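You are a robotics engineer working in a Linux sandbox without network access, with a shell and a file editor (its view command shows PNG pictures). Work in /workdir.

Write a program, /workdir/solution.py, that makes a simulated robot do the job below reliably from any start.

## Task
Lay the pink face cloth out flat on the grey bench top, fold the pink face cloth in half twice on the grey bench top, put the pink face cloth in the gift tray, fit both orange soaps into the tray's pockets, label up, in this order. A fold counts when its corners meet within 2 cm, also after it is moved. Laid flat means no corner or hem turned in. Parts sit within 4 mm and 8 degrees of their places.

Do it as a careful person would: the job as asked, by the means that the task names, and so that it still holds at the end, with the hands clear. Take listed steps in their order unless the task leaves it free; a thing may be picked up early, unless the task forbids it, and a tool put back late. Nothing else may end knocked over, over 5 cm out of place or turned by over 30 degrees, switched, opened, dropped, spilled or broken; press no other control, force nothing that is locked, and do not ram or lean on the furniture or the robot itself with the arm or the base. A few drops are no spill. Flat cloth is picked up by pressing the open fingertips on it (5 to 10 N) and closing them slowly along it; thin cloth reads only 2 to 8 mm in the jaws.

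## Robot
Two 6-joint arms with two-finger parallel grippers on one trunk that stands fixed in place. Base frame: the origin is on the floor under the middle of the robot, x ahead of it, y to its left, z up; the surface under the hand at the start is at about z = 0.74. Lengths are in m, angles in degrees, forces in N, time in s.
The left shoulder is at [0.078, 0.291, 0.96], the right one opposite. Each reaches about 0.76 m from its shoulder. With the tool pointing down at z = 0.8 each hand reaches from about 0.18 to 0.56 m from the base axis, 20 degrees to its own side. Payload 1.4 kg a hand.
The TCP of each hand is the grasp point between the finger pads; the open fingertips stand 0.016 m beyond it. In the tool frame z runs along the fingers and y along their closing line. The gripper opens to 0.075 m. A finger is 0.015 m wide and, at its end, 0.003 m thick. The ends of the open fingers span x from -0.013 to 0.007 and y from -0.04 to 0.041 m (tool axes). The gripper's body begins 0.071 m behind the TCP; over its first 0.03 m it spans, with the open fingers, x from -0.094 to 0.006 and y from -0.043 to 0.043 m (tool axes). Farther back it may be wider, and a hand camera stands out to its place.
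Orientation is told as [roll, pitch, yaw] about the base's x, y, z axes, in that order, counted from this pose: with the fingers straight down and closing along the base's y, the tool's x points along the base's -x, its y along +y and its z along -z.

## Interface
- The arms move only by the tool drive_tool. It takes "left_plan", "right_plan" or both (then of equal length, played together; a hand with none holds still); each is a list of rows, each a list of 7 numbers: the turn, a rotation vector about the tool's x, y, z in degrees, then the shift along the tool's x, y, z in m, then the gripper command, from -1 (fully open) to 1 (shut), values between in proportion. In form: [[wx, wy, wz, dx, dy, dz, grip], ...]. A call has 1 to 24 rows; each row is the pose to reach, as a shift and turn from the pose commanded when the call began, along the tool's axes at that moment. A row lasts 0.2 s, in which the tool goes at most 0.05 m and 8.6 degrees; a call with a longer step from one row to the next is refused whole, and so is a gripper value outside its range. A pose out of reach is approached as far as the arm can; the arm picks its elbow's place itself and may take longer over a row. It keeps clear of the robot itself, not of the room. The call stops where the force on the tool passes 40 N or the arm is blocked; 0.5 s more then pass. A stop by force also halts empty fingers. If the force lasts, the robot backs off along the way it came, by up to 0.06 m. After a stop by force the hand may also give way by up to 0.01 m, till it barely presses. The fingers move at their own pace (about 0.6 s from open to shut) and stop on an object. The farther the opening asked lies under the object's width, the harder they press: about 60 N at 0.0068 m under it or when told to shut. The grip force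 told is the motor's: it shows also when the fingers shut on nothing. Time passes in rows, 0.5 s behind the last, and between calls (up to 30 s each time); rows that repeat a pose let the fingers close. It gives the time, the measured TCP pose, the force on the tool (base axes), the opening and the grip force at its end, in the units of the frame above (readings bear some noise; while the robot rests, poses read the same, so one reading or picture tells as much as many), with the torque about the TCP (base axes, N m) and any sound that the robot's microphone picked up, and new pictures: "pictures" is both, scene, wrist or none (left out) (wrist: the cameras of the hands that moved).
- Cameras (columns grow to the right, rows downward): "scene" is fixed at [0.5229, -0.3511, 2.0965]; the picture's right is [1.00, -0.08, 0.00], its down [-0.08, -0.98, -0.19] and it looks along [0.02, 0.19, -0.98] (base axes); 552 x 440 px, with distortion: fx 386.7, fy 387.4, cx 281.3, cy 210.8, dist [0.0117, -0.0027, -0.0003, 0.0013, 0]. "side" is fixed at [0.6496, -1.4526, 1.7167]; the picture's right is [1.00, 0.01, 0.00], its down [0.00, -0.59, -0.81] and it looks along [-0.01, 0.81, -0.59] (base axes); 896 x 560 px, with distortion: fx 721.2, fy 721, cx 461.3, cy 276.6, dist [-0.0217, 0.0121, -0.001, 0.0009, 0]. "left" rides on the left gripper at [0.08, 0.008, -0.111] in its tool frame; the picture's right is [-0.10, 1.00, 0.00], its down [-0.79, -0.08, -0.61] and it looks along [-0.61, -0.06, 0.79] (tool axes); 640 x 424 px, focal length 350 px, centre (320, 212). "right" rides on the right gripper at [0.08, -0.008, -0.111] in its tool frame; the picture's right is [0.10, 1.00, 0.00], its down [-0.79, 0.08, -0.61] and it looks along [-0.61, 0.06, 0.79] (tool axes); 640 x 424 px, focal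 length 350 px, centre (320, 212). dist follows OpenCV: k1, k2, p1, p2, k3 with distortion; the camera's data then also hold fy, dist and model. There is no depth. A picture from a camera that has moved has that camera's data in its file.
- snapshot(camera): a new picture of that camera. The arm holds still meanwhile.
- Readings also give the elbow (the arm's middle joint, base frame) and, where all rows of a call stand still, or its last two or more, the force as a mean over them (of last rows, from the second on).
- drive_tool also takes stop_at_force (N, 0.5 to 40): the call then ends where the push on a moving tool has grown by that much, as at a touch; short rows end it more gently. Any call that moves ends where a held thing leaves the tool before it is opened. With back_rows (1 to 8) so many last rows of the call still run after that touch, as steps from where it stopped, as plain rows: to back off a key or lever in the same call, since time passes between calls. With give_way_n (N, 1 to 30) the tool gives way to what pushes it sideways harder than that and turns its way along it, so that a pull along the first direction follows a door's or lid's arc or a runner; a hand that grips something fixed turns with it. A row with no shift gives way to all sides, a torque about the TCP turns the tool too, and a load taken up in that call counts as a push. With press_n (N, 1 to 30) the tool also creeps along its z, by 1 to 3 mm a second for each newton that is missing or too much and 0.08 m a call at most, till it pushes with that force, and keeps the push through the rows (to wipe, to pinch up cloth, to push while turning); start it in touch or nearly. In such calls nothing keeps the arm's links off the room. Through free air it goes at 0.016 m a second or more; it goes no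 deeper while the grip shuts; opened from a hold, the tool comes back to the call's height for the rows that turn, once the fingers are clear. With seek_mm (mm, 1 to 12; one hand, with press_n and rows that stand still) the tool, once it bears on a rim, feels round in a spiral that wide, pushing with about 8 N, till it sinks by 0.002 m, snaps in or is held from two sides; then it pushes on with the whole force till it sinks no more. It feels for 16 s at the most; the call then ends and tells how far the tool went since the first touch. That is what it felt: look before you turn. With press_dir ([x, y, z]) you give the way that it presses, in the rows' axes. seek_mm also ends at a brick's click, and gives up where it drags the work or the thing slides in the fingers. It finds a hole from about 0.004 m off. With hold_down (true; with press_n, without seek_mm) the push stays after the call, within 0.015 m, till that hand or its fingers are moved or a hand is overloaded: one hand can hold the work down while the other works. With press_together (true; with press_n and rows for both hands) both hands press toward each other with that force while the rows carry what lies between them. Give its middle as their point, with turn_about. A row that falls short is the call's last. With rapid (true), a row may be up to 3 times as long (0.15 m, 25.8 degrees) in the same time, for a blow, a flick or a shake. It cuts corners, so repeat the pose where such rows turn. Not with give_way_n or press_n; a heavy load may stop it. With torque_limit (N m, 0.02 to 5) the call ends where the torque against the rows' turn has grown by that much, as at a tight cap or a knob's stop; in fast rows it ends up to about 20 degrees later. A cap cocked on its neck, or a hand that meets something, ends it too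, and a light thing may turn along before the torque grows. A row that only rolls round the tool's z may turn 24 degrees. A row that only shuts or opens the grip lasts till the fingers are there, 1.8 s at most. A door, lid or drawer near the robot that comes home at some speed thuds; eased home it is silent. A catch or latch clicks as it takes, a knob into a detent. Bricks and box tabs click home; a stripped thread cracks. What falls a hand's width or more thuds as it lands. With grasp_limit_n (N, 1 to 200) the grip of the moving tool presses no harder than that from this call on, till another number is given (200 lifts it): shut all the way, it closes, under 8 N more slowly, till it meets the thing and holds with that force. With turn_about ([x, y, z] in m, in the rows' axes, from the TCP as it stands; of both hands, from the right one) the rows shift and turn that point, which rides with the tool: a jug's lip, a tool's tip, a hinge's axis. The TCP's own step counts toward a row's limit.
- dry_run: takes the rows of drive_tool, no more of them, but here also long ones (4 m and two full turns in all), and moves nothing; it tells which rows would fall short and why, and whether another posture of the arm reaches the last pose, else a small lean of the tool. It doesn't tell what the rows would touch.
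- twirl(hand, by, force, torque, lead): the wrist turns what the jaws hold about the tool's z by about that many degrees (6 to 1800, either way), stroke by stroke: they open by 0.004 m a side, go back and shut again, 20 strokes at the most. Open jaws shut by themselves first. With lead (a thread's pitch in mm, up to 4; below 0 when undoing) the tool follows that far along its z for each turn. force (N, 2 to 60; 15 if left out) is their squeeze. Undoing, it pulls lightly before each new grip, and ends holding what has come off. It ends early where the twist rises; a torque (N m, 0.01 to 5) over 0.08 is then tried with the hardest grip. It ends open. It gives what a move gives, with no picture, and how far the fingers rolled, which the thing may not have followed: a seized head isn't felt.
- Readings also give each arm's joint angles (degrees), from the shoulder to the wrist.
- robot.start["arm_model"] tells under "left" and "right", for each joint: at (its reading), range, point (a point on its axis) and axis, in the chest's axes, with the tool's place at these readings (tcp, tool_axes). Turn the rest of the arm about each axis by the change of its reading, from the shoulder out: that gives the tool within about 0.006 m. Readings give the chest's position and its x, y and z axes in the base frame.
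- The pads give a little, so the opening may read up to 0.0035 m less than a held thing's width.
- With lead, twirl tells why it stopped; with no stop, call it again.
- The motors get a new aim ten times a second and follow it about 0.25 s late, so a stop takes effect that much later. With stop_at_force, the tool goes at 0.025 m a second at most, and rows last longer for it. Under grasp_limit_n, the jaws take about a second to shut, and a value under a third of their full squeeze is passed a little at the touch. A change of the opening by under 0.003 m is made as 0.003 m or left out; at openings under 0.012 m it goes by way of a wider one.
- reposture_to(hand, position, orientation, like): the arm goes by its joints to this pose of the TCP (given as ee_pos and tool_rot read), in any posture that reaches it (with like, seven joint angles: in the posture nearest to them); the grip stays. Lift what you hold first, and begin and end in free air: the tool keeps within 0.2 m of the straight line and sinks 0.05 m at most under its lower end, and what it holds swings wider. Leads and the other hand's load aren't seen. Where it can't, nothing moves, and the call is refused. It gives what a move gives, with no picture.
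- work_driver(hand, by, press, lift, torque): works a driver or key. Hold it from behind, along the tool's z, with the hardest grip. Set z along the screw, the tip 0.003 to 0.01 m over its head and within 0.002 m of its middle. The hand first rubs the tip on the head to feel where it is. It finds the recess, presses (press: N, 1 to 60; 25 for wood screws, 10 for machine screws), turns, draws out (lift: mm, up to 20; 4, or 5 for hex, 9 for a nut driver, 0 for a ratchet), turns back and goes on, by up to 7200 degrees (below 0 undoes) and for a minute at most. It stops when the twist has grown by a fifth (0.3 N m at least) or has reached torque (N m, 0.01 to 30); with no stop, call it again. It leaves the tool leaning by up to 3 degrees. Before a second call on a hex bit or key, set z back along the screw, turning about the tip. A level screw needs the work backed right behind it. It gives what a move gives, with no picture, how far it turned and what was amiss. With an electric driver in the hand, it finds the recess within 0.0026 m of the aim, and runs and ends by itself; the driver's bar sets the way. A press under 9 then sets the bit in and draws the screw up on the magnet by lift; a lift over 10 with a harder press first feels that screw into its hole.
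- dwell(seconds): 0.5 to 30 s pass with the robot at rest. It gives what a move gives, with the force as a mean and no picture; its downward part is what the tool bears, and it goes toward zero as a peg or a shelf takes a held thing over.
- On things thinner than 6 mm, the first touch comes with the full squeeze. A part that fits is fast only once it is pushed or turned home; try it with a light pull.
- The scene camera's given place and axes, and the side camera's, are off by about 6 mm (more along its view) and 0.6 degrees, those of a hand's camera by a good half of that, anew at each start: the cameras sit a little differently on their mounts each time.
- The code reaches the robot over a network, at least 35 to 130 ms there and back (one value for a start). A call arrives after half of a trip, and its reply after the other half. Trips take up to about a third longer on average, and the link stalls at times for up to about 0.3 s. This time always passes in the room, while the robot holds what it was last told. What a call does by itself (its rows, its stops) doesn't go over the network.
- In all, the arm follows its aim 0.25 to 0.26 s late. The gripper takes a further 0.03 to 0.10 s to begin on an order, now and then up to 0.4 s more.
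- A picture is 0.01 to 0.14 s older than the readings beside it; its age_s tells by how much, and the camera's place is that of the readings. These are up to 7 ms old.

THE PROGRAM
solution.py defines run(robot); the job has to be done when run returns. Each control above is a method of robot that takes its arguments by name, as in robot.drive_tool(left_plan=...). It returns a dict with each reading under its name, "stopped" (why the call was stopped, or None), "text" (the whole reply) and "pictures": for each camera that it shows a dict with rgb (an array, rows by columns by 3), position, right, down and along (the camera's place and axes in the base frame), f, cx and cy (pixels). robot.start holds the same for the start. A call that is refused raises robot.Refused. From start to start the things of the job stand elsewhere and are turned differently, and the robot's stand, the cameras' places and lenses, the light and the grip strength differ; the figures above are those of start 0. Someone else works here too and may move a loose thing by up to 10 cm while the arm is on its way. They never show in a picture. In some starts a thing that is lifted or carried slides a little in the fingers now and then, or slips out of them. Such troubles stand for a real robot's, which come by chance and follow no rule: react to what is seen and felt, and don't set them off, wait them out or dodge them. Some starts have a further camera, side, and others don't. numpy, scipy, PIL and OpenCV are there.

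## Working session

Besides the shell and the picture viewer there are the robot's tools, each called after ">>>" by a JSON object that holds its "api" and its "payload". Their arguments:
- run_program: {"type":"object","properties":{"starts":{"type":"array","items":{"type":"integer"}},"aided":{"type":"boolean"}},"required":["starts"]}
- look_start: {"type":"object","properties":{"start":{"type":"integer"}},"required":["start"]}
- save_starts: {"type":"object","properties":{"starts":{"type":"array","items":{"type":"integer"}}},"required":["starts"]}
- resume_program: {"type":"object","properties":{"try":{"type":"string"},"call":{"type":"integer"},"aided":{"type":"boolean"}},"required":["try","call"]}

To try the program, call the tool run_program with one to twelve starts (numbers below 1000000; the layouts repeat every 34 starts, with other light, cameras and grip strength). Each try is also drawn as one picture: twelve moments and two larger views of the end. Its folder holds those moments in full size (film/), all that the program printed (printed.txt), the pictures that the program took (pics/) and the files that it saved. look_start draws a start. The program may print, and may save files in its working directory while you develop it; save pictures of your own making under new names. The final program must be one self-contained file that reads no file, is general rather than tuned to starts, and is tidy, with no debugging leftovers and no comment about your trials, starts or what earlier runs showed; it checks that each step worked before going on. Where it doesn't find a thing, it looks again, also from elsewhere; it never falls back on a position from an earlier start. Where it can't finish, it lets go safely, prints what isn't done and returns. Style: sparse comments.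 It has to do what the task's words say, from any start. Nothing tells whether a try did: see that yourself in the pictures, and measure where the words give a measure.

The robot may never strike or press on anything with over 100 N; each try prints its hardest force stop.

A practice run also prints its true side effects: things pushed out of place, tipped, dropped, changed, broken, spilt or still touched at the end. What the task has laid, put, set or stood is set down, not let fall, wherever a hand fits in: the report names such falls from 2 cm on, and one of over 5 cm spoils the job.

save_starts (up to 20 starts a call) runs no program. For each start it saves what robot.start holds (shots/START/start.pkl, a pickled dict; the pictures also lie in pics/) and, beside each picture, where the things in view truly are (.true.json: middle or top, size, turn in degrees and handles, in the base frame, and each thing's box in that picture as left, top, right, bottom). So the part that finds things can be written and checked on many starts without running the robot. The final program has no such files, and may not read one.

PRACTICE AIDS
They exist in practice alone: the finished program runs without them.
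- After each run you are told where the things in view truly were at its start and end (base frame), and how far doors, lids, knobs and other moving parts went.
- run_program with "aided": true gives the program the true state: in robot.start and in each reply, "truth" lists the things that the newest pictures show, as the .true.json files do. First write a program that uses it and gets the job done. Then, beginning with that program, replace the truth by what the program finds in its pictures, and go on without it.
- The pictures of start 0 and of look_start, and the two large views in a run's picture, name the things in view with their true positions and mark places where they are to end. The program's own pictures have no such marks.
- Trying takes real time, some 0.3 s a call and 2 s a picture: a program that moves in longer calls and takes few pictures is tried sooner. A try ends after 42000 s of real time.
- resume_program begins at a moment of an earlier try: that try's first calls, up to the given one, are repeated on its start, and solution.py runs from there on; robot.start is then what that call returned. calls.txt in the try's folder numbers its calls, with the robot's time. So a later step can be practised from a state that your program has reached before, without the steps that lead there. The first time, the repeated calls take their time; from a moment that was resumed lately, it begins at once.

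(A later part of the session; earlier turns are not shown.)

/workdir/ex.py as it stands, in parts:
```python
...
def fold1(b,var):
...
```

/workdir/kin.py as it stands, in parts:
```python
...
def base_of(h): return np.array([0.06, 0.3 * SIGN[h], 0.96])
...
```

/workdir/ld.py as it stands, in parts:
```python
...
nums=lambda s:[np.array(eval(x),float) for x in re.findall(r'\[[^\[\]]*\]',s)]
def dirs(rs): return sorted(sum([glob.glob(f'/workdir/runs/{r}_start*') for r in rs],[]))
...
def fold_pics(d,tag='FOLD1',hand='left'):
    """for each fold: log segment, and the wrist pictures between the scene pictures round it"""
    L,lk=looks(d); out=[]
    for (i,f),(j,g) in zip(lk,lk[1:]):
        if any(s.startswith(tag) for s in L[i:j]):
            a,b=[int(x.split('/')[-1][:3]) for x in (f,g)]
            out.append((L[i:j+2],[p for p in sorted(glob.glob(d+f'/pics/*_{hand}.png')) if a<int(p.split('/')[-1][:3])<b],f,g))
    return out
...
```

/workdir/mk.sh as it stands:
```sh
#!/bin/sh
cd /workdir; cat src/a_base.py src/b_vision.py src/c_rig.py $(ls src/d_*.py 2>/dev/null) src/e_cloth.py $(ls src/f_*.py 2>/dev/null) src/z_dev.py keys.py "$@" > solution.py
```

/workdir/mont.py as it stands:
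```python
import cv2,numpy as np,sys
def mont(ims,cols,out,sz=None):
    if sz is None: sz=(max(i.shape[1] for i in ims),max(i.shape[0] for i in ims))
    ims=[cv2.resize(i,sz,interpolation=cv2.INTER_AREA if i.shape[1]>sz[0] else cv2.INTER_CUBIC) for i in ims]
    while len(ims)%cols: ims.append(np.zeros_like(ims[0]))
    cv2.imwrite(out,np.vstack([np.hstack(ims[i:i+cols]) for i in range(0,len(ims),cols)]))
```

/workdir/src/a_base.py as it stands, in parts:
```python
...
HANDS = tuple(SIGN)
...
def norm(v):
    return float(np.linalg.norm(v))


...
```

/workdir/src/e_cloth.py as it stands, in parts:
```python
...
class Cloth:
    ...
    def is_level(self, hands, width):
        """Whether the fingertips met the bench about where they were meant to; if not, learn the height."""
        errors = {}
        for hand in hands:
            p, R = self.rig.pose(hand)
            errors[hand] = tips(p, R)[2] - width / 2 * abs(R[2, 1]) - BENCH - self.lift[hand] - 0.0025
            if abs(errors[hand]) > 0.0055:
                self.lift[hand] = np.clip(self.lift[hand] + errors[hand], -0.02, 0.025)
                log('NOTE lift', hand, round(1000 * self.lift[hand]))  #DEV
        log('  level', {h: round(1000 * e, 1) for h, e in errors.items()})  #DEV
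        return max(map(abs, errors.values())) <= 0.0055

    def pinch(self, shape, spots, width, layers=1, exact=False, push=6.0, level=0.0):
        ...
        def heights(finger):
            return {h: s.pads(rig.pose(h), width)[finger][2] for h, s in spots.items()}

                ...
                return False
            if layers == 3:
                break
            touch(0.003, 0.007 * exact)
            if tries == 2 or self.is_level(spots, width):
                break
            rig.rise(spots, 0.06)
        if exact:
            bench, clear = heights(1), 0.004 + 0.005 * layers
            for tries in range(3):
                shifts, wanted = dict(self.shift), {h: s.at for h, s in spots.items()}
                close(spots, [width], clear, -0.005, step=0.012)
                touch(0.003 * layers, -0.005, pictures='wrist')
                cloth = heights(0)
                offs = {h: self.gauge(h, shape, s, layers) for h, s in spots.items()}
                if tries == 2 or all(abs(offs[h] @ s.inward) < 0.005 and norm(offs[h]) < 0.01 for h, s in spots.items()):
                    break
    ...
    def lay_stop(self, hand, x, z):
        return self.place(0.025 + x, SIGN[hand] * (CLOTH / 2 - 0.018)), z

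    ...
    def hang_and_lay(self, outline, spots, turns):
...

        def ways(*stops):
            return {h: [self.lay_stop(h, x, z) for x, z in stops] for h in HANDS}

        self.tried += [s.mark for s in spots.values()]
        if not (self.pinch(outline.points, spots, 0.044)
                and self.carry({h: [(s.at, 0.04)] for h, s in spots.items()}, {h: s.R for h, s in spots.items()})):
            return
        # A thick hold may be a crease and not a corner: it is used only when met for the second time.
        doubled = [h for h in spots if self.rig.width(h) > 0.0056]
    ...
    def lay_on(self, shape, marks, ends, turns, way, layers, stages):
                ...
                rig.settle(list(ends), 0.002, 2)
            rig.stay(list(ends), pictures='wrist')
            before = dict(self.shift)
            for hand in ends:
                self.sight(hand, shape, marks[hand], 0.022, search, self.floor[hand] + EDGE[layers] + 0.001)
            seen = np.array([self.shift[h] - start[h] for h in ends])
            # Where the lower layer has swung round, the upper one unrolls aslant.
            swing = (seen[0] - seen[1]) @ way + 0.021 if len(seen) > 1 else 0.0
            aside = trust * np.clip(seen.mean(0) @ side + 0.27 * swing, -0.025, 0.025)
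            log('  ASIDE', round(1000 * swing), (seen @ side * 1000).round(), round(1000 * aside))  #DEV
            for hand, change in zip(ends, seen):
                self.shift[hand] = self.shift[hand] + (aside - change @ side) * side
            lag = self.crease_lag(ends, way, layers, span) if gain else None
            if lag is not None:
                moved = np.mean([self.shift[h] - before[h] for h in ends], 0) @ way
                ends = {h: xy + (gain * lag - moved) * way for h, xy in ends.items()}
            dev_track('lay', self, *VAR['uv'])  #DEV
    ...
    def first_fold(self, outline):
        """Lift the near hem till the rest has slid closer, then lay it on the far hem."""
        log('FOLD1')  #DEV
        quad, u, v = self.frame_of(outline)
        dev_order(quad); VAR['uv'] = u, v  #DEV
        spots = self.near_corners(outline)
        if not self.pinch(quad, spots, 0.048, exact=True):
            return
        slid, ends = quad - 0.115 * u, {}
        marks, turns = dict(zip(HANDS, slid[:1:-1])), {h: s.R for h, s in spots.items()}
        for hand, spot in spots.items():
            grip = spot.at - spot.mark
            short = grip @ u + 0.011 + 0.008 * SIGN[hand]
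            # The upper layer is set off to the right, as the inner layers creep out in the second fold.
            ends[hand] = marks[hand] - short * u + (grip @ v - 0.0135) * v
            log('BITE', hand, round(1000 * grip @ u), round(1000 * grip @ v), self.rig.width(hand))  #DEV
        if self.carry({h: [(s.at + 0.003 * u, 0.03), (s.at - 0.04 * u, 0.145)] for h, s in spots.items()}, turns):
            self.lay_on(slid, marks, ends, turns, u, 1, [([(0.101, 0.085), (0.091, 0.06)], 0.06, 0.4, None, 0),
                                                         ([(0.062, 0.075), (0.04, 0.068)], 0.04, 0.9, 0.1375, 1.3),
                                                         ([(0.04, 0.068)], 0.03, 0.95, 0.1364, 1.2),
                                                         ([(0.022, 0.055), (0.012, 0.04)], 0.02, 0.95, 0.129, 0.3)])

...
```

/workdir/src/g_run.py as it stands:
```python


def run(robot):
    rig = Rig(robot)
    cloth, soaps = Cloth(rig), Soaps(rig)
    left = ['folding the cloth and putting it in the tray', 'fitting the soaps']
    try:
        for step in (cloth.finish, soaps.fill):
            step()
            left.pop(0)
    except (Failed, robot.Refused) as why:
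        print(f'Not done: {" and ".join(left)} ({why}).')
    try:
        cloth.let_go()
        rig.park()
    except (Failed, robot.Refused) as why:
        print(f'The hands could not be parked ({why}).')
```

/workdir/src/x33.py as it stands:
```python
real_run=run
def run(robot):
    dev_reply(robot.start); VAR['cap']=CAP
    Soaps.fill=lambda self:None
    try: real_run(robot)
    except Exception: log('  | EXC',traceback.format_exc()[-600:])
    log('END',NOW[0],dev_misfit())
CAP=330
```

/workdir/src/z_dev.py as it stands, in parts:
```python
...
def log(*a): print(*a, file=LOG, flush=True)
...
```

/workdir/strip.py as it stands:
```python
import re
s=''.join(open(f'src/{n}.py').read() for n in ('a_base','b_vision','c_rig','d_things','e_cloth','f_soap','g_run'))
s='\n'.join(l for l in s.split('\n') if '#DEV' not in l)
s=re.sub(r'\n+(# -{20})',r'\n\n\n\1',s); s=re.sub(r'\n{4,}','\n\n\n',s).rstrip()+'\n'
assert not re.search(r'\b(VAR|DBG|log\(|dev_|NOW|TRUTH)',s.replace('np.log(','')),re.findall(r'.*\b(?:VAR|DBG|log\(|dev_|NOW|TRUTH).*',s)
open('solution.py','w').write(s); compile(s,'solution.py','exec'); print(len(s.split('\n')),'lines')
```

```bash
cd /workdir && python3 strip.py && cp solution.py v/final_048.py && python3 -m pyflakes solution.py 2>&1 | head
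```

```text
1793 lines
python3.13: No module named pyflakes
```

>>> {"api": "run_program", "payload": {"starts": [204,205,206,207,208,209,210,211,212,213,214,215]}}

```text
start 204: the program ran to its end; ended at 293 s after 214 calls; force stops 0; side effects: none; picture: runs/049_start204/film.png
truly, at the start (base frame, m): pink face cloth middle [0.621, 0.231, 0.757], its own corners [[0.614, 0.257, 0.742], [0.493, 0.218, 0.745], [0.547, 0.137, 0.75], [0.703, 0.164, 0.743]], 41% lying open; grey bench top top [0.595, -0.13, 0.74], turned -90.0 degrees; gift tray top [0.548, -0.199, 0.745], turned 151.0 degrees; wooden gift tray middle [0.521, -0.184, 0.756], turned 151.0 degrees; lemongrass guest soap middle [0.28, -0.236, 0.754], turned -98.0 degrees; lemongrass guest soap middle [0.269, -0.313, 0.754], turned -98.0 degrees; white soap tray middle [0.275, -0.274, 0.744], turned -98.0 degrees
truly, at the end (base frame, m): pink face cloth middle [0.548, -0.2, 0.763], its own corners [[0.557, -0.275, 0.778], [0.542, -0.284, 0.779], [0.547, -0.286, 0.755], [0.55, -0.273, 0.748]], 24% lying open; grey bench top top [0.595, -0.13, 0.74], turned -90.0 degrees; gift tray top [0.549, -0.199, 0.745], turned 151.0 degrees; wooden gift tray middle [0.521, -0.184, 0.756], turned 151.0 degrees; lemongrass guest soap middle [0.412, -0.177, 0.771], turned -119.0 degrees; lemongrass guest soap middle [0.456, -0.097, 0.771], turned -119.0 degrees; white soap tray middle [0.275, -0.274, 0.744], turned -98.0 degrees

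start 205: the program ran to its end; ended at 930 s after 680 calls; force stops 0; side effects: none; picture: runs/049_start205/film.png
truly, at the start (base frame, m): pink face cloth middle [0.524, 0.221, 0.757], its own corners [[0.512, 0.242, 0.743], [0.402, 0.179, 0.75], [0.48, 0.116, 0.748], [0.617, 0.178, 0.743]], 40% lying open; grey bench top top [0.545, -0.18, 0.74], turned -90.0 degrees; gift tray top [0.403, -0.285, 0.745], turned -84.0 degrees; wooden gift tray middle [0.406, -0.315, 0.756], turned -84.0 degrees; lemongrass guest soap middle [0.24, -0.281, 0.754], turned -90.0 degrees; lemongrass guest soap middle [0.24, -0.359, 0.754], turned -90.0 degrees; white soap tray middle [0.24, -0.32, 0.744], turned -90.0 degrees
truly, at the end (base frame, m): pink face cloth middle [0.405, -0.281, 0.762], its own corners [[0.453, -0.351, 0.748], [0.465, -0.345, 0.758], [0.469, -0.335, 0.774], [0.447, -0.34, 0.748]], 25% lying open; grey bench top top [0.545, -0.18, 0.74], turned -90.0 degrees; gift tray top [0.403, -0.286, 0.745], turned -84.0 degrees; wooden gift tray middle [0.406, -0.316, 0.756], turned -84.0 degrees; lemongrass guest soap middle [0.371, -0.422, 0.771], turned -173.0 degrees; lemongrass guest soap middle [0.464, -0.411, 0.771], turned -173.0 degrees; white soap tray middle [0.24, -0.32, 0.744], turned -90.0 degrees

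start 206: the program ran to its end; ended at 320 s after 233 calls; force stops 0; side effects: none; picture: runs/049_start206/film.png
truly, at the start (base frame, m): pink face cloth middle [0.692, 0.328, 0.758], its own corners [[0.685, 0.354, 0.743], [0.561, 0.329, 0.745], [0.607, 0.318, 0.764], [0.762, 0.249, 0.743]], 36% lying open; grey bench top top [0.595, -0.13, 0.74], turned -90.0 degrees; gift tray top [0.57, -0.204, 0.745], turned 169.0 degrees; wooden gift tray middle [0.54, -0.198, 0.756], turned 169.0 degrees; lemongrass guest soap middle [0.282, -0.236, 0.754], turned -97.0 degrees; lemongrass guest soap middle [0.273, -0.313, 0.754], turned -97.0 degrees; white soap tray middle [0.277, -0.274, 0.744], turned -97.0 degrees
truly, at the end (base frame, m): pink face cloth middle [0.578, -0.209, 0.762], its own corners [[0.612, -0.284, 0.772], [0.609, -0.289, 0.766], [0.599, -0.283, 0.752], [0.619, -0.268, 0.748]], 24% lying open; grey bench top top [0.595, -0.13, 0.74], turned -90.0 degrees; gift tray top [0.57, -0.204, 0.745], turned 169.0 degrees; wooden gift tray middle [0.54, -0.198, 0.756], turned 169.0 degrees; lemongrass guest soap middle [0.434, -0.224, 0.771], turned -101.0 degrees; lemongrass guest soap middle [0.451, -0.134, 0.771], turned -101.0 degrees; white soap tray middle [0.277, -0.274, 0.744], turned -97.0 degrees

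start 207: the program ran to its end; ended at 727 s after 525 calls; force stops 0; side effects: none; picture: runs/049_start207/film.png
truly, at the start (base frame, m): pink face cloth middle [0.609, 0.209, 0.757], its own corners [[0.583, 0.229, 0.743], [0.484, 0.196, 0.745], [0.522, 0.184, 0.76], [0.68, 0.132, 0.744]], 36% lying open; grey bench top top [0.545, -0.18, 0.74], turned -90.0 degrees; gift tray top [0.497, -0.19, 0.745], turned -136.0 degrees; wooden gift tray middle [0.475, -0.211, 0.756], turned -136.0 degrees; lemongrass guest soap middle [0.235, -0.256, 0.754], turned -84.0 degrees; lemongrass guest soap middle [0.244, -0.333, 0.754], turned -84.0 degrees; white soap tray middle [0.24, -0.295, 0.744], turned -84.0 degrees
truly, at the end (base frame, m): pink face cloth middle [0.502, -0.183, 0.76], its own corners [[0.469, -0.261, 0.764], [0.464, -0.259, 0.758], [0.481, -0.26, 0.748], [0.476, -0.262, 0.772]], 25% lying open; grey bench top top [0.545, -0.18, 0.74], turned -90.0 degrees; gift tray top [0.497, -0.19, 0.745], turned -136.0 degrees; wooden gift tray middle [0.475, -0.212, 0.756], turned -136.0 degrees; lemongrass guest soap middle [0.371, -0.248, 0.771], turned -47.0 degrees; lemongrass guest soap middle [0.436, -0.314, 0.771], turned -46.0 degrees; white soap tray middle [0.24, -0.295, 0.744], turned -84.0 degrees

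start 208: the program ran to its end; ended at 282 s after 207 calls; force stops 0; side effects: none; picture: runs/049_start208/film.png
truly, at the start (base frame, m): pink face cloth middle [0.625, 0.208, 0.755], its own corners [[0.624, 0.241, 0.742], [0.502, 0.246, 0.746], [0.527, 0.112, 0.743], [0.686, 0.118, 0.743]], 48% lying open; grey bench top top [0.545, -0.18, 0.74], turned -90.0 degrees; gift tray top [0.438, -0.208, 0.745], turned -79.0 degrees; wooden gift tray middle [0.444, -0.238, 0.756], turned -79.0 degrees; lemongrass guest soap middle [0.237, -0.267, 0.754], turned -87.0 degrees; lemongrass guest soap middle [0.24, -0.345, 0.754], turned -87.0 degrees; white soap tray middle [0.239, -0.306, 0.744], turned -87.0 degrees
truly, at the end (base frame, m): pink face cloth middle [0.432, -0.205, 0.761], its own corners [[0.498, -0.246, 0.773], [0.489, -0.262, 0.769], [0.5, -0.253, 0.752], [0.499, -0.249, 0.748]], 25% lying open; grey bench top top [0.545, -0.18, 0.74], turned -90.0 degrees; gift tray top [0.437, -0.208, 0.745], turned -79.0 degrees; wooden gift tray middle [0.443, -0.238, 0.756], turned -79.0 degrees; lemongrass guest soap middle [0.509, -0.327, 0.771], turned -169.0 degrees; lemongrass guest soap middle [0.419, -0.346, 0.771], turned -169.0 degrees; white soap tray middle [0.239, -0.306, 0.744], turned -87.0 degrees

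start 209: the program ran to its end; ended at 335 s after 242 calls; force stops 0; side effects: none; picture: runs/049_start209/film.png
truly, at the start (base frame, m): pink face cloth middle [0.594, 0.407, 0.757], its own corners [[0.586, 0.433, 0.743], [0.467, 0.4, 0.745], [0.505, 0.36, 0.759], [0.668, 0.336, 0.743]], 39% lying open; grey bench top top [0.595, -0.03, 0.74], turned -90.0 degrees; gift tray top [0.557, -0.186, 0.745], turned -109.0 degrees; wooden gift tray middle [0.547, -0.215, 0.756], turned -109.0 degrees; lemongrass guest soap middle [0.295, -0.103, 0.754], turned -91.0 degrees; lemongrass guest soap middle [0.294, -0.181, 0.754], turned -91.0 degrees; white soap tray middle [0.295, -0.142, 0.744], turned -91.0 degrees
truly, at the end (base frame, m): pink face cloth middle [0.556, -0.19, 0.762], its own corners [[0.588, -0.262, 0.771], [0.573, -0.274, 0.773], [0.576, -0.274, 0.751], [0.571, -0.268, 0.748]], 25% lying open; grey bench top top [0.595, -0.03, 0.74], turned -90.0 degrees; gift tray top [0.557, -0.186, 0.745], turned -109.0 degrees; wooden gift tray middle [0.547, -0.215, 0.756], turned -109.0 degrees; lemongrass guest soap middle [0.558, -0.325, 0.771], turned 162.0 degrees; lemongrass guest soap middle [0.471, -0.296, 0.771], turned 161.0 degrees; white soap tray middle [0.295, -0.142, 0.744], turned -91.0 degrees

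start 210: the program ran to its end; ended at 304 s after 236 calls; force stops 0; side effects: none; picture: runs/049_start210/film.png
truly, at the start (base frame, m): pink face cloth middle [0.563, 0.284, 0.758], its own corners [[0.553, 0.309, 0.742], [0.437, 0.252, 0.745], [0.486, 0.219, 0.762], [0.647, 0.232, 0.743]], 38% lying open; grey bench top top [0.545, -0.18, 0.74], turned -90.0 degrees; gift tray top [0.489, -0.25, 0.745], turned -167.0 degrees; wooden gift tray middle [0.459, -0.257, 0.756], turned -167.0 degrees; lemongrass guest soap middle [0.235, -0.226, 0.754], turned -102.0 degrees; lemongrass guest soap middle [0.219, -0.302, 0.754], turned -102.0 degrees; white soap tray middle [0.227, -0.264, 0.744], turned -102.0 degrees
truly, at the end (base frame, m): pink face cloth middle [0.492, -0.242, 0.761], its own corners [[0.555, -0.288, 0.77], [0.55, -0.303, 0.761], [0.565, -0.294, 0.754], [0.561, -0.299, 0.748]], 26% lying open; grey bench top top [0.545, -0.18, 0.74], turned -90.0 degrees; gift tray top [0.489, -0.25, 0.745], turned -166.0 degrees; wooden gift tray middle [0.459, -0.257, 0.756], turned -166.0 degrees; lemongrass guest soap middle [0.373, -0.325, 0.771], turned -76.0 degrees; lemongrass guest soap middle [0.352, -0.236, 0.771], turned -76.0 degrees; white soap tray middle [0.227, -0.264, 0.744], turned -102.0 degrees

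start 211: the program ran to its end; ended at 303 s after 225 calls; force stops 0; side effects: none; picture: runs/049_start211/film.png
truly, at the start (base frame, m): pink face cloth middle [0.592, 0.236, 0.757], its own corners [[0.582, 0.262, 0.743], [0.467, 0.206, 0.746], [0.527, 0.141, 0.753], [0.682, 0.185, 0.743]], 40% lying open; grey bench top top [0.545, -0.13, 0.74], turned -90.0 degrees; gift tray top [0.512, -0.282, 0.745], turned -116.0 degrees; wooden gift tray middle [0.499, -0.31, 0.756], turned -116.0 degrees; lemongrass guest soap middle [0.248, -0.222, 0.754], turned -95.0 degrees; lemongrass guest soap middle [0.241, -0.3, 0.754], turned -95.0 degrees; white soap tray middle [0.244, -0.261, 0.744], turned -95.0 degrees
truly, at the end (base frame, m): pink face cloth middle [0.517, -0.288, 0.761], its own corners [[0.539, -0.363, 0.766], [0.532, -0.377, 0.76], [0.528, -0.377, 0.748], [0.533, -0.363, 0.748]], 25% lying open; grey bench top top [0.545, -0.13, 0.74], turned -90.0 degrees; gift tray top [0.512, -0.282, 0.745], turned -116.0 degrees; wooden gift tray middle [0.499, -0.31, 0.756], turned -116.0 degrees; lemongrass guest soap middle [0.497, -0.421, 0.771], turned 154.0 degrees; lemongrass guest soap middle [0.414, -0.38, 0.771], turned 155.0 degrees; white soap tray middle [0.244, -0.261, 0.744], turned -95.0 degrees

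start 212: the program ran to its end; ended at 263 s after 201 calls; force stops 0; side effects: none; picture: runs/049_start212/film.png
truly, at the start (base frame, m): pink face cloth middle [0.598, 0.228, 0.756], its own corners [[0.598, 0.267, 0.743], [0.469, 0.212, 0.75], [0.531, 0.127, 0.745], [0.693, 0.175, 0.744]], 43% lying open; grey bench top top [0.545, -0.18, 0.74], turned -90.0 degrees; gift tray top [0.481, -0.342, 0.745], turned 159.0 degrees; wooden gift tray middle [0.452, -0.33, 0.756], turned 159.0 degrees; lemongrass guest soap middle [0.235, -0.284, 0.754], turned -98.0 degrees; lemongrass guest soap middle [0.224, -0.362, 0.754], turned -98.0 degrees; white soap tray middle [0.23, -0.323, 0.744], turned -98.0 degrees
truly, at the end (base frame, m): pink face cloth middle [0.482, -0.359, 0.76], its own corners [[0.517, -0.433, 0.766], [0.5, -0.443, 0.763], [0.499, -0.44, 0.748], [0.506, -0.426, 0.748]], 26% lying open; grey bench top top [0.545, -0.18, 0.74], turned -90.0 degrees; gift tray top [0.481, -0.342, 0.745], turned 159.0 degrees; wooden gift tray middle [0.452, -0.331, 0.756], turned 159.0 degrees; lemongrass guest soap middle [0.377, -0.251, 0.771], turned -111.0 degrees; lemongrass guest soap middle [0.342, -0.338, 0.771], turned -112.0 degrees; white soap tray middle [0.23, -0.323, 0.744], turned -98.0 degrees

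start 213: the program ran to its end; ended at 1184 s after 698 calls; force stops 0; side effects: none; picture: runs/049_start213/film.png
truly, at the start (base frame, m): pink face cloth middle [0.584, 0.406, 0.758], its own corners [[0.58, 0.432, 0.743], [0.454, 0.407, 0.745], [0.494, 0.385, 0.762], [0.651, 0.328, 0.743]], 37% lying open; grey bench top top [0.595, -0.03, 0.74], turned -90.0 degrees; gift tray top [0.553, -0.059, 0.745], turned -146.0 degrees; wooden gift tray middle [0.527, -0.076, 0.756], turned -146.0 degrees; lemongrass guest soap middle [0.293, -0.106, 0.754], turned -103.0 degrees; lemongrass guest soap middle [0.276, -0.182, 0.754], turned -103.0 degrees; white soap tray middle [0.285, -0.144, 0.744], turned -103.0 degrees
truly, at the end (base frame, m): pink face cloth middle [0.405, 0.265, 0.746], its own corners [[0.488, 0.317, 0.743], [0.384, 0.268, 0.743], [0.243, 0.211, 0.744], [0.382, 0.442, 0.744]], 72% lying open; grey bench top top [0.595, -0.03, 0.74], turned -90.0 degrees; gift tray top [0.553, -0.059, 0.745], turned -146.0 degrees; wooden gift tray middle [0.527, -0.076, 0.756], turned -146.0 degrees; lemongrass guest soap middle [0.293, -0.106, 0.754], turned -103.0 degrees; lemongrass guest soap middle [0.276, -0.182, 0.754], turned -103.0 degrees; white soap tray middle [0.285, -0.144, 0.744], turned -103.0 degrees
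A step was cut short: the right hand cannot reach [0.67, 0.15]
A step was cut short: the right hand cannot reach [0.67, 0.16]
A step was cut short: the right hand cannot reach [0.67, 0.16]
A step was cut short: the right hand cannot reach [0.67, 0.15]
A step was cut short: the right hand cannot reach [0.67, 0.16]
A step was cut short: the right hand cannot reach [0.67, 0.16]
A step was cut short: the right hand cannot reach [0.67, 0.16]
A step was cut short: the right hand cannot reach [0.67, 0.16]
A step was cut short: the right hand cannot reach [0.67, 0.16]
A step was cut short: the right hand cannot reach [0.67, 0.16]
Not done: folding the cloth and putting it in the tray and fitting the soaps (the cloth does not lie flat).

start 214: the program ran to its end; ended at 306 s after 222 calls; force stops 0; side effects: none; picture: runs/049_start214/film.png
truly, at the start (base frame, m): pink face cloth middle [0.613, 0.449, 0.758], its own corners [[0.604, 0.473, 0.743], [0.485, 0.457, 0.745], [0.521, 0.416, 0.761], [0.678, 0.367, 0.743]], 39% lying open; grey bench top top [0.595, -0.03, 0.74], turned -90.0 degrees; gift tray top [0.557, -0.184, 0.745], turned -140.0 degrees; wooden gift tray middle [0.534, -0.204, 0.756], turned -140.0 degrees; lemongrass guest soap middle [0.284, -0.128, 0.754], turned -98.0 degrees; lemongrass guest soap middle [0.274, -0.206, 0.754], turned -98.0 degrees; white soap tray middle [0.279, -0.167, 0.744], turned -98.0 degrees
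truly, at the end (base frame, m): pink face cloth middle [0.563, -0.172, 0.763], its own corners [[0.553, -0.262, 0.77], [0.516, -0.249, 0.763], [0.551, -0.259, 0.757], [0.604, -0.212, 0.748]], 26% lying open; grey bench top top [0.595, -0.03, 0.74], turned -90.0 degrees; gift tray top [0.557, -0.184, 0.745], turned -140.0 degrees; wooden gift tray middle [0.534, -0.204, 0.756], turned -140.0 degrees; lemongrass guest soap middle [0.487, -0.303, 0.771], turned -50.0 degrees; lemongrass guest soap middle [0.428, -0.233, 0.771], turned -50.0 degrees; white soap tray middle [0.279, -0.167, 0.744], turned -98.0 degrees

start 215: the program ran to its end; ended at 292 s after 206 calls; force stops 0; side effects: none; picture: runs/049_start215/film.png
truly, at the start (base frame, m): pink face cloth middle [0.587, 0.236, 0.757], its own corners [[0.582, 0.262, 0.743], [0.458, 0.246, 0.749], [0.507, 0.158, 0.747], [0.655, 0.157, 0.743]], 40% lying open; grey bench top top [0.595, -0.18, 0.74], turned -90.0 degrees; gift tray top [0.488, -0.293, 0.745], turned -78.0 degrees; wooden gift tray middle [0.495, -0.323, 0.756], turned -78.0 degrees; lemongrass guest soap middle [0.301, -0.281, 0.754], turned -99.0 degrees; lemongrass guest soap middle [0.289, -0.358, 0.754], turned -99.0 degrees; white soap tray middle [0.295, -0.319, 0.744], turned -99.0 degrees
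truly, at the end (base frame, m): pink face cloth middle [0.481, -0.302, 0.761], its own corners [[0.545, -0.351, 0.773], [0.536, -0.367, 0.767], [0.545, -0.362, 0.751], [0.547, -0.353, 0.748]], 25% lying open; grey bench top top [0.595, -0.18, 0.74], turned -90.0 degrees; gift tray top [0.488, -0.293, 0.745], turned -79.0 degrees; wooden gift tray middle [0.494, -0.323, 0.756], turned -79.0 degrees; lemongrass guest soap middle [0.56, -0.412, 0.771], turned 11.0 degrees; lemongrass guest soap middle [0.47, -0.43, 0.771], turned -168.0 degrees; white soap tray middle [0.295, -0.319, 0.744], turned -99.0 degrees
```

```bash
cd /workdir && python3 - <<'EOF'
import glob,cv2
from mont import mont
ims=[]
for s in ('047_start124','047_start126','047_start130'):
    fs=sorted(glob.glob(f'runs/{s}/pics/*_right.png'))
    for f in (fs[-6],fs[-1]):
        im=cv2.imread(f)[::-1,::-1].copy(); cv2.putText(im,s[4:]+' '+f[-13:-10],(3,24),0,0.8,(0,0,255),2); ims.append(im)
mont(ims,2,'v/m0.png',(640,424))
EOF
```

```text
(no output)
```

View /workdir/v/m0.png

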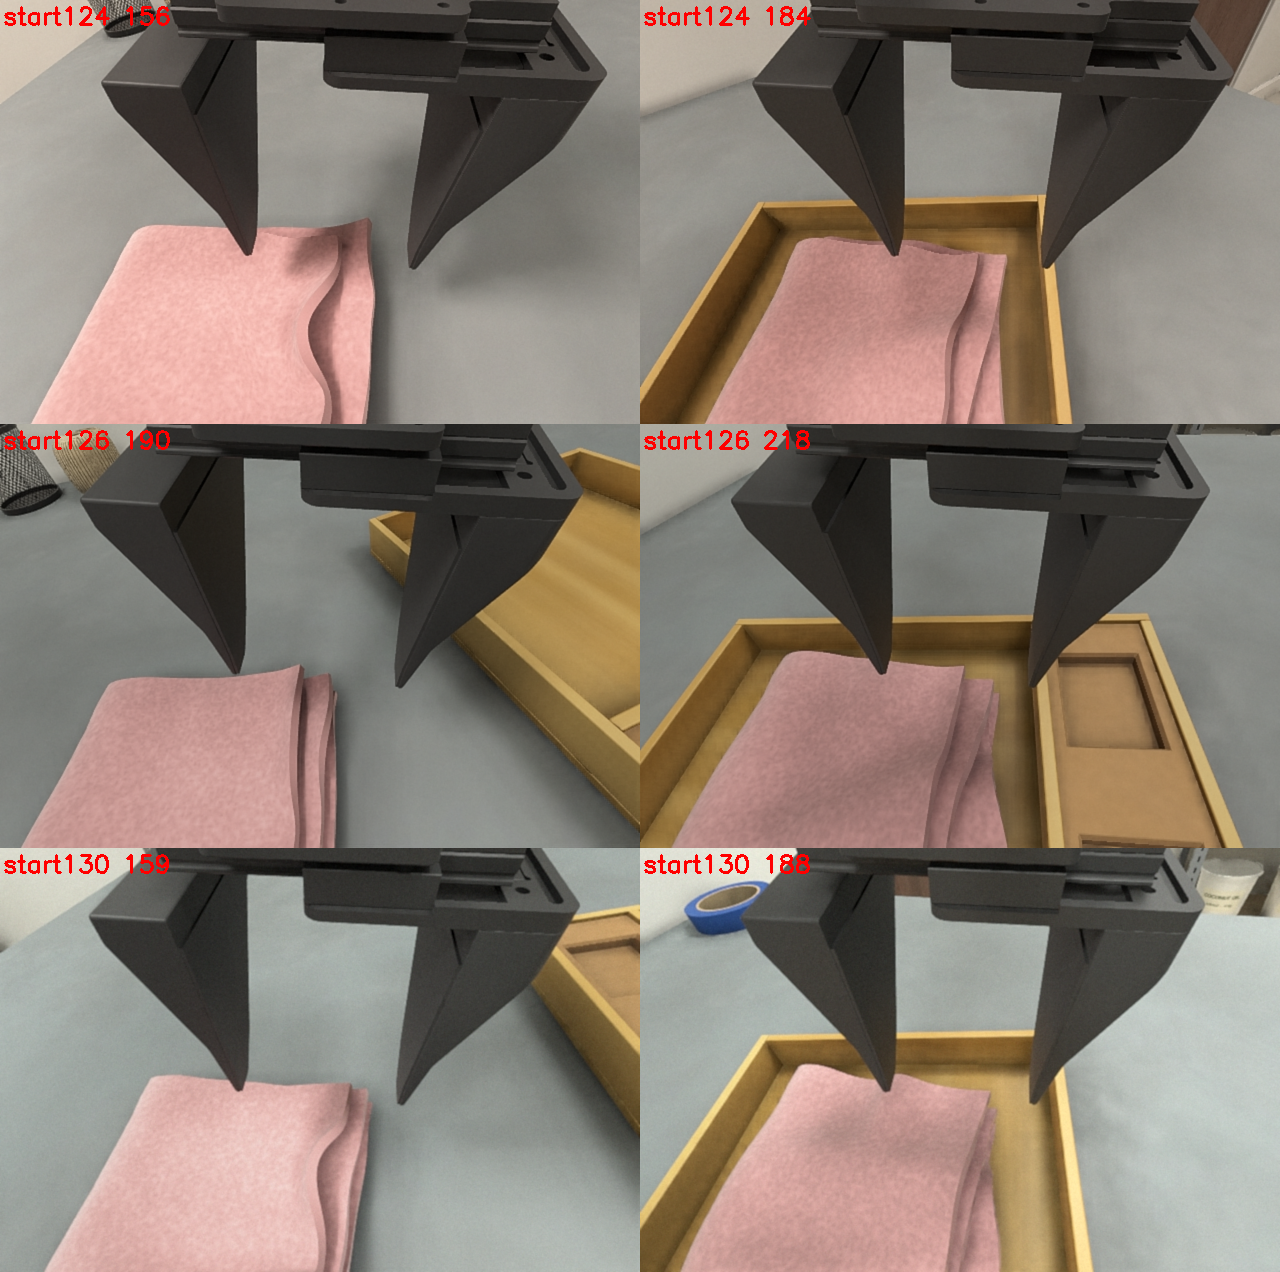

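```bash
cd /workdir && for s in 131 132 135 126; do echo == $s; sed -n '/FOLD1/,/ST fold1/p' runs/047_start$s/log.txt | grep -E 'gauge|BITE|^TR|ASIDE|SPAN|^ST' | sed 's/np.float64//g' | cut -c1-150; done; python3 r18.py 047 | head -13
```

```text
== 131
  gauge l in=1.9 side=5.3 level=-1.7
  gauge r in=6.8 side=6.1 level=6.2
  gauge l in=-0.5 side=3.4 level=-1.6
  gauge r in=7.1 side=6.3 level=6.6
  gauge l in=7.7 side=4.8 level=-1.5
  gauge r in=7.5 side=5.9 level=6.4
BITE left 44 -17 0.0065
BITE right 43 28 0.0042
  ASIDE -31 [13.  4.] 0
TR lay L tip [309, 239, 57] C [307, 252, 60] D [429, 282, 3] sh [-42, -2] | R tip [317, 34, 64] B [315, 5, 62] A [460, 15, 3] sh [2, 14] top 78
  ASIDE -33 [13.  2.] -1
  SPAN [(129.7), (139.8)] 0.1375
TR lay L tip [324, 237, 65] C [321, 251, 69] D [427, 281, 3] sh [-41, -3] | R tip [381, 35, 73] B [379, 7, 72] A [466, 15, 3] sh [4, 13] top 87
  ASIDE -35 [5. 4.] -5
  SPAN [(130.4), (141.1)] 0.1364
TR lay L tip [321, 236, 67] C [319, 251, 71] D [427, 281, 3] sh [-42, -6] | R tip [381, 36, 74] B [379, 7, 71] A [466, 15, 3] sh [6, 9] top 89
  ASIDE -32 [10. -2.] -4
  SPAN [(118.0), (130.7)] 0.129
TR lay L tip [344, 234, 37] C [342, 246, 41] D [426, 280, 3] sh [-41, -6] | R tip [406, 29, 46] B [404, 2, 45] A [467, 14, 3] sh [5, 10] top 59
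ST fold1 B-A[-13, -18] C-D[12, -20] z [3, 11, 15, 3] A [464, 12] D [441, 273] top 21 t=119
== 132
  gauge l in=0.5 side=-1.7 level=2.2
  gauge r in=-0.0 side=2.5 level=3.9
BITE left 37 -24 0.0036
BITE right 36 24 0.0064
  ASIDE 7 [7. 3.] 3
TR lay L tip [343, 244, 62] C [338, 266, 68] D [474, 292, 3] sh [17, -6] | R tip [345, 41, 64] B [348, 19, 74] A [481, 24, 3] sh [19, 7] top 80
  ASIDE 4 [9. 4.] 7
  SPAN [(140.8), (145.7)] 0.1375
TR lay L tip [383, 245, 71] C [378, 266, 77] D [474, 292, 3] sh [16, -2] | R tip [399, 42, 71] B [401, 21, 81] A [481, 24, 3] sh [21, 11] top 88
  ASIDE 5 [12.  4.] 8
  SPAN [(141.5), (141.0)] 0.1364
TR lay L tip [388, 249, 71] C [383, 269, 77] D [474, 292, 3] sh [16, 0] | R tip [407, 47, 71] B [410, 26, 82] A [481, 24, 3] sh [20, 13] top 88
  ASIDE 3 [14.  1.] 8
  SPAN [(127.1), (128.1)] 0.129
TR lay L tip [418, 252, 40] C [413, 272, 46] D [474, 292, 3] sh [15, 0] | R tip [442, 47, 44] B [444, 27, 55] A [481, 24, 3] sh [20, 13] top 58
ST fold1 B-A[4, -2] C-D[3, -9] z [3, 8, 18, 3] A [482, 25] D [470, 289] top 23 t=123
== 135
  gauge l in=3.4 side=0.6 level=-0.1
  gauge r in=3.5 side=0.4 level=2.9
BITE left 39 -22 0.0062
BITE right 39 22 0.0066
  ASIDE -2 [6. 2.] 1
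TR lay L tip [333, 247, 58] C [326, 266, 64] D [462, 288, 7] sh [-3, -11] | R tip [343, 26, 61] B [343, 6, 61] A [485, 21, 3] sh [15, -11] top 75
  ASIDE -4 [6. 5.] 4
  SPAN [(133.5), (145.9)] 0.1375
TR lay L tip [365, 247, 67] C [358, 265, 72] D [462, 288, 7] sh [-1, -9] | R tip [396, 26, 71] B [395, 6, 72] A [485, 21, 3] sh [18, -9] top 84
  ASIDE -2 [7. 5.] 5
  SPAN [(134.8), (145.0)] 0.1364
TR lay L tip [367, 249, 67] C [360, 267, 72] D [462, 288, 7] sh [0, -8] | R tip [399, 28, 71] B [398, 9, 72] A [485, 21, 3] sh [17, -8] top 84
  ASIDE -3 [9. 4.] 5
  SPAN [(127.9), (133.9)] 0.129
TR lay L tip [397, 251, 38] C [391, 269, 44] D [462, 288, 7] sh [1, -7] | R tip [430, 27, 42] B [429, 9, 42] A [485, 21, 3] sh [19, -7] top 56
ST fold1 B-A[-10, -17] C-D[0, -16] z [3, 14, 14, 6] A [478, 20] D [463, 279] top 23 t=127
== 126
  gauge l in=-4.6 side=-0.3 level=1.3
  gauge r in=5.5 side=0.1 level=1.6
  gauge l in=-1.9 side=0.2 level=0.9
  gauge r in=5.5 side=1.5 level=1.6
  gauge l in=-0.9 side=1.1 level=1.0
  gauge r in=5.3 side=1.6 level=2.1
BITE left 35 -21 0.0039
BITE right 41 23 0.0048
  ASIDE -3 [ 4. 12.] 3
TR lay L tip [281, 344, 56] C [285, 354, 72] D [415, 374, 5] sh [-5, 12] | R tip [294, 113, 64] B [288, 94, 70] A [436, 108, 3] sh [21, -4] top 75
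  ASIDE -5 [ 4. 11.] 6
  SPAN [(129.8), (133.0)] 0.1375
TR lay L tip [321, 345, 65] C [325, 355, 80] D [415, 374, 5] sh [-6, 14] | R tip [355, 114, 71] B [348, 94, 77] A [436, 108, 3] sh [22, -2] top 81
  ASIDE -3 [ 5. 11.] 7
  SPAN [(131.0), (133.3)] 0.1364
TR lay L tip [318, 347, 69] C [323, 355, 84] D [415, 374, 5] sh [-5, 15] | R tip [353, 116, 72] B [347, 95, 77] A [436, 108, 3] sh [21, 0] top 84
  ASIDE -5 [4. 9.] 5
  SPAN [(129.9), (129.8)] 0.129
TR lay L tip [336, 350, 40] C [341, 358, 55] D [415, 374, 5] sh [-5, 13] | R tip [370, 115, 43] B [364, 96, 49] A [436, 108, 3] sh [22, -2] top 55
ST fold1 B-A[-5, -2] C-D[-1, -5] z [4, 11, 11, 3] A [441, 106] D [432, 371] top 16 t=178
047_start124 [ -8.  -3.  -4. -14. -12.   9.   8.  -1. -19. -12.]
047_start125 [-16.   5.  -4. -36. -30.  20.  21.  20. -36. -20.]
047_start126 [ -4.   4.  -3. -25. -24.   7.   8.  -5. -21. -14.]
047_start127 [ -8.  -3.   0. -11.  -9.   4.   3.   9.  -7.  -9.]
047_start129 [ -8.   1.  -2. -14. -12.   1.   3.   7.  -8.  -8.]
047_start130 [-16.  13.  -4. -34. -39.  -3.  -1.  11. -22. -16.]
047_start131 [-19.  25.  -0. -53. -55.   4.   4.  11. -41. -23.]
047_start132 [ -6.  -1.   4. -17. -16.   8.   7.  14.  -7.  -8.]
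047_start134 [-10.   1.  -8. -18. -19.   7.   6.  11. -19. -14.]
047_start135 [-16.  10.  -5. -24. -23.   6.   5.   5. -23. -16.]
o skew gap tw4 tw3 as4 as3 dlat r h
[-10.8    5.2   -2.7  -24.48 -23.87   6.33   6.43   8.14 -20.3  -13.85] [ 5.09  8.28  3.18 12.4  13.53  5.54  5.45  6.79 10.93  4.76]
0 [3] [ 0.32 -3.03] 3.2
```

```bash
cd /workdir && cat > r19.py <<'EOF'
from ld import *
R=[]
for d in dirs(sys.argv[1:]):
    L=open(d+'/log.txt').read()
    for seg in re.findall(r'FOLD1\n(.*?ST fold1[^\n]*)',L,re.S)[:1]:
        seg=seg.split('\n')
        if 'B-A' not in seg[-1]: continue
        (gr,orr),(gl,ol)=nums(seg[-1])[:2]
        tr=[l for l in seg if l.startswith('TR')]
        if abs(gr)>40 or len(tr)<3: continue
        t=nums(tr[-1]); t0=nums(tr[0])
        h=(t[1][1]-t[2][1]+t[5][1]-t[6][1])/2; r=t[2][0]-t[6][0]; dd=t[1][0]-t[2][0]-t[5][0]+t[6][0]
        tipl=(t[0][1]-t[2][1]+t[4][1]-t[6][1])/2
        R.append([(ol+orr)/2,gl-gr,h,r,dd,t[1][1]-t[5][1],t[0][2]-t[4][2],(t0[1][1]-t0[2][1]+t0[5][1]-t0[6][1])/2,t0[2][0]-t0[6][0],int(d.split('/')[-1][:3])])
R=np.array(R); print(len(R),'o skew h r dd len dz h0 r0'); print(R.mean(0),R.std(0))
for k in (0,1):
  for cols in ([2],[2,3],[2,3,4],[2,3,4,5],[2,3,6],[2,3,7],[2,3,8]):
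    X=np.c_[R[:,cols],np.ones(len(R))]; b=np.linalg.lstsq(X,R[:,k],rcond=None)[0]; print(k,cols,b,(R[:,k]-X@b).std().round(1))
EOF
python3 r19.py 046 047; python3 r19.py 044 045 046 047
```

```text
22 o skew h r dd len dz h0 r0
[-11.68   3.73 -13.57 -19.14 -12.91 255.86  -4.23 -16.98 -17.45  46.45] [ 4.84  8.95  3.85 10.78  5.33  5.86  4.5   6.85 10.07  0.5 ]
0 [2] [ 0.85 -0.11] 3.6
0 [2, 3] [ 1.1  -0.19 -0.33] 3.1
0 [2, 3, 4] [ 1.12 -0.19  0.08  1.01] 3.0
0 [2, 3, 4, 5] [ 1.15 -0.16  0.13 -0.16 43.52] 2.9
0 [2, 3, 6] [ 1.09 -0.16 -0.07 -0.32] 3.1
0 [2, 3, 7] [ 1.07 -0.1  -0.15 -1.82] 3.0
0 [2, 3, 8] [ 1.06 -0.04 -0.15 -0.77] 3.1
1 [2] [ -1.63 -18.36] 6.4
1 [2, 3] [ -2.22   0.45 -17.83] 4.8
1 [2, 3, 4] [ -2.3    0.45  -0.34 -23.36] 4.4
1 [2, 3, 4, 5] [ -2.3    0.45  -0.35   0.02 -27.69] 4.4
1 [2, 3, 6] [ -2.18   0.36   0.27 -17.85] 4.7
1 [2, 3, 7] [ -2.14   0.25   0.36 -14.36] 4.5
1 [2, 3, 8] [ -2.1    0.03   0.44 -16.55] 4.7
45 o skew h r dd len dz h0 r0
[ -9.71   1.29 -12.7  -17.84 -13.04 255.67  -4.22 -16.73 -16.64  45.47] [ 4.93  9.15  4.59 12.54  4.83  7.42  4.07  8.6  12.16  1.09]
0 [2] [ 0.44 -4.09] 4.5
0 [2, 3] [ 0.69 -0.19 -4.31] 4.0
0 [2, 3, 4] [ 0.69 -0.19 -0.03 -4.81] 4.0
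0 [2, 3, 4, 5] [ 0.68 -0.16 -0.01 -0.11 24.22] 3.9
0 [2, 3, 6] [ 0.69 -0.19 -0.   -4.32] 4.0
0 [2, 3, 7] [ 0.94 -0.02 -0.41 -4.86] 3.5
0 [2, 3, 8] [ 0.67  0.29 -0.5  -4.29] 3.8
1 [2] [ -1.03 -11.76] 7.8
1 [2, 3] [ -1.42   0.3  -11.42] 7.1
1 [2, 3, 4] [ -1.45   0.3   -0.18 -14.29] 7.1
1 [2, 3, 4, 5] [ -1.45   0.28  -0.19   0.04 -24.5 ] 7.1
1 [2, 3, 6] [ -1.3    0.19   0.42 -10.03] 7.0
1 [2, 3, 7] [ -1.74   0.07   0.53 -10.7 ] 6.7
1 [2, 3, 8] [ -1.4   -0.04   0.35 -11.43] 7.1
```

```bash
cd /workdir && for s in 131 126; do echo == $s; sed -n '/FOLD1/,/BITE right/p' runs/047_start$s/log.txt | cut -c1-130; done; python3 - <<'EOF'
import sys; sys.path.insert(0,'/workdir')
from ld import *
print(fold_pics('/workdir/runs/047_start131','FOLD1','right')[0][1])
EOF
```

```text
== 131
FOLD1
  sight left [-2. -3.] [ 5. 14.] 0.96
  sight right [ 4. -1.] [ 1. 27.] 0.98
  sight left [1. 0.] [ 3. 11.] 0.96
  sight right [-1.  1.] [ 5. 26.] 0.99
  touch   t=74 l p=[0.309 0.276 0.757] e=[-8.7  0.7 -4.2] rot=[ 10. -14. -90.] F=[0. 2. 6.] w=0.0476 ff=0.1
  touch   t=74 r p=[0.323 0.053 0.766] e=[-5.1 -4.   5.5] rot=[-11. -17.  95.] F=[ 2.  2. 11.] w=0.0476 ff=0.2
  touch   t=78 l p=[0.323 0.276 0.756] e=[ 1.8  0.5 -1.2] rot=[ -2. -14. -88.] F=[ 0. -1.  6.] w=0.0476 ff=0.0
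  touch   t=78 r p=[0.333 0.058 0.764] e=[1.7 0.2 7.2] rot=[  2. -18.  91.] F=[-4. -3.  9.] w=0.0476 ff=0.0
  sight left [ 0. -5.] [ 4. 11.] 0.94
  gauge l in=1.9 side=5.3 level=-1.7
  sight right [-5. -6.] [ 4. 27.] 0.95
  gauge r in=6.8 side=6.1 level=6.2
NOTE again
  touch   t=82 l p=[0.319 0.271 0.757] e=[-1.4 -0.6 -0.9] rot=[ -2. -14. -88.] F=[-0.  2.  6.] w=0.0476 ff=0.1
  touch   t=82 r p=[0.328 0.055 0.765] e=[2.  2.3 7.5] rot=[  2. -19.  91.] F=[-0. -1. 10.] w=0.0476 ff=0.0
  sight left [-1. -4.] [3. 7.] 0.94
  gauge l in=-0.5 side=3.4 level=-1.6
  sight right [-5. -4.] [-1. 22.] 0.96
  gauge r in=7.1 side=6.3 level=6.6
NOTE again
  touch   t=86 l p=[0.321 0.267 0.757] e=[ 0.8 -1.1 -0.9] rot=[ -2. -14. -88.] F=[1. 1. 6.] w=0.0476 ff=0.0
  touch   t=86 r p=[0.323 0.05  0.764] e=[2.4 2.8 7.3] rot=[  2. -19.  91.] F=[ 0. -1. 10.] w=0.0476 ff=0.2
  sight left [-7. -6.] [3. 4.] 0.94
  gauge l in=7.7 side=4.8 level=-1.5
  sight right [-5. -3.] [-7. 17.] 0.96
  gauge r in=7.5 side=5.9 level=6.4
  LEVEL l layers=1 bench=-2.5 step=2.7 trim=-1.5
  LEVEL r layers=1 bench=6.9 step=1.7 trim=-2.7
  pinch   t=89 l p=[0.332 0.268 0.753] e=[-9.8 -0.2 -3.2] rot=[  7. -14. -90.] F=[-6.  0.  8.] w=0.0065 ff=16.6
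  pinch   t=89 r p=[0.339 0.052 0.763] e=[-4.2  1.4  7.1] rot=[ -7. -18.  94.] F=[-6. -5. 11.] w=0.0042 ff=51.5
BITE left 44 -17 0.0065
BITE right 43 28 0.0042
== 126
FOLD1
  sight left [-6.  7.] [16. -2.] 0.97
  sight right [-2. -2.] [18. -4.] 0.94
  sight left [-1.  3.] [10.  5.] 0.96
  sight right [1. 0.] [16. -6.] 0.94
  touch   t=135 l p=[0.323 0.316 0.761] e=[-3.1 -0.7 -0.2] rot=[  12.  -14. -100.] F=[-1. -2. 11.] w=0.048 ff=0.1
  touch   t=135 r p=[0.311 0.079 0.762] e=[ 2.1 -1.   0.9] rot=[-12. -16.  85.] F=[2. 1. 5.] w=0.0477 ff=0.0
  touch   t=138 l p=[0.327 0.317 0.76 ] e=[-2.5  0.2  2.3] rot=[ -3. -14. -96.] F=[-4.  1. 10.] w=0.048 ff=0.0
  touch   t=138 r p=[0.316 0.078 0.76 ] e=[ 3.4 -1.5  2.3] rot=[  2. -16.  82.] F=[-4. -5.  8.] w=0.048 ff=0.0
  sight left [2. 0.] [9. 8.] 0.93
  gauge l in=-4.6 side=-0.3 level=1.3
  sight right [-2. -1.] [18. -6.] 0.96
  gauge r in=5.5 side=0.1 level=1.6
NOTE again
  touch   t=142 l p=[0.33  0.317 0.759] e=[-3.7  0.3  1.9] rot=[ -3. -14. -96.] F=[-4.  1. 11.] w=0.048 ff=0.0
  touch   t=142 r p=[0.315 0.081 0.759] e=[6.5 1.  2.1] rot=[  2. -16.  81.] F=[3. 4. 9.] w=0.0477 ff=0.0
  sight left [-2.  0.] [13.  8.] 0.92
  gauge l in=-1.9 side=0.2 level=0.9
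  sight right [1. 0.] [13. -6.] 0.95
  gauge r in=5.5 side=1.5 level=1.6
NOTE again
  touch   t=146 l p=[0.331 0.317 0.759] e=[-4.5  1.1  1.9] rot=[ -3. -14. -96.] F=[-5.  0. 12.] w=0.0477 ff=0.0
  touch   t=146 r p=[0.31  0.079 0.76 ] e=[ 6.2 -0.9  2.6] rot=[  2. -16.  82.] F=[2. 0. 8.] w=0.048 ff=0.1
  sight left [-4.  0.] [14.  7.] 0.92
  gauge l in=-0.9 side=1.1 level=1.0
  sight right [ 1. -2.] [ 9. -7.] 0.99
  gauge r in=5.3 side=1.6 level=2.1
  LEVEL l layers=1 bench=1.1 step=1.5 trim=-2.9
  LEVEL r layers=1 bench=1.9 step=2.1 trim=-2.3
  pinch   t=149 l p=[0.343 0.313 0.758] e=[-7.5 -1.6  1.3] rot=[  7. -14. -99.] F=[-5. -0. 15.] w=0.0039 ff=58.1
  pinch   t=149 r p=[0.327 0.077 0.758] e=[-3.6  1.1  2. ] rot=[ -7. -16.  85.] F=[-5. -6. 10.] w=0.0048 ff=57.4
BITE left 35 -21 0.0039
BITE right 41 23 0.0048
['/workdir/runs/047_start131/pics/050_right.png', '/workdir/runs/047_start131/pics/054_right.png', '/workdir/runs/047_start131/pics/060_right.png', '/workdir/runs/047_start131/pics/065_right.png', '/workdir/runs/047_start131/pics/070_right.png', '/workdir/runs/047_start131/pics/077_right.png', '/workdir/runs/047_start131/pics/081_right.png', '/workdir/runs/047_start131/pics/084_right.png', '/workdir/runs/047_start131/pics/090_right.png']
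```

```bash
cd /workdir && python3 - <<'EOF'
s=open('src/e_cloth.py').read()
def rep(a,b):
    global s
    assert s.count(a)==1,(s.count(a),a); s=s.replace(a,b)
rep("0.27 * swing","0.1 * swing")
rep("(grip @ v - 0.0135) * v","(grip @ v - 0.014) * v")
rep("bench, clear = heights(1), 0.004 + 0.005 * layers","bench, clear = heights(1), 0.01 + 0.005 * layers")
rep("""            if abs(errors[hand]) > 0.0055:
                self.lift[hand] = np.clip(self.lift[hand] + errors[hand], -0.02, 0.025)
                log('NOTE lift', hand, round(1000 * self.lift[hand]))  #DEV
        log('  level', {h: round(1000 * e, 1) for h, e in errors.items()})  #DEV
        return max(map(abs, errors.values())) <= 0.0055
""","""            self.lift[hand] = np.clip(self.lift[hand] + errors[hand], -0.02, 0.025)
            log('  level' if abs(errors[hand]) < 0.007 else 'NOTE level', hand, round(1000 * errors[hand], 1), round(1000 * self.lift[hand], 1))  #DEV
        return max(map(abs, errors.values())) < 0.007
""")
rep('''"""Whether the fingertips met the bench about where they were meant to; if not, learn the height."""''','''"""Learn at what height the fingertips meet the bench; True if that is about where they were meant to."""''')
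rep("""        def ways(*stops):
            return {h: [self.lay_stop(h, x, z) for x, z in stops] for h in HANDS}
""","""        def ways(*stops):
            return {h: [self.lay_stop(h, share * x, z) for x, z in stops] for h in HANDS}

        share = 1.0
        while share > 0.75 and max(norm(way[0][0] + self.shift[h] - base_of(h)[:2])
                                   for h, way in ways((0.34, 0)).items()) > 0.73:
            share -= 0.02
""")
open('src/e_cloth.py','w').write(s)
EOF
sed -i 's/CAP=330/CAP=450/' src/x33.py
./mk.sh src/g_run.py src/x33.py; W=0.0104 SEQ="[0,1,2,3,4,4,6]" python3 fake.py 4; grep EXC -A12 log.txt
```

```text
4 235.39999999999984
```

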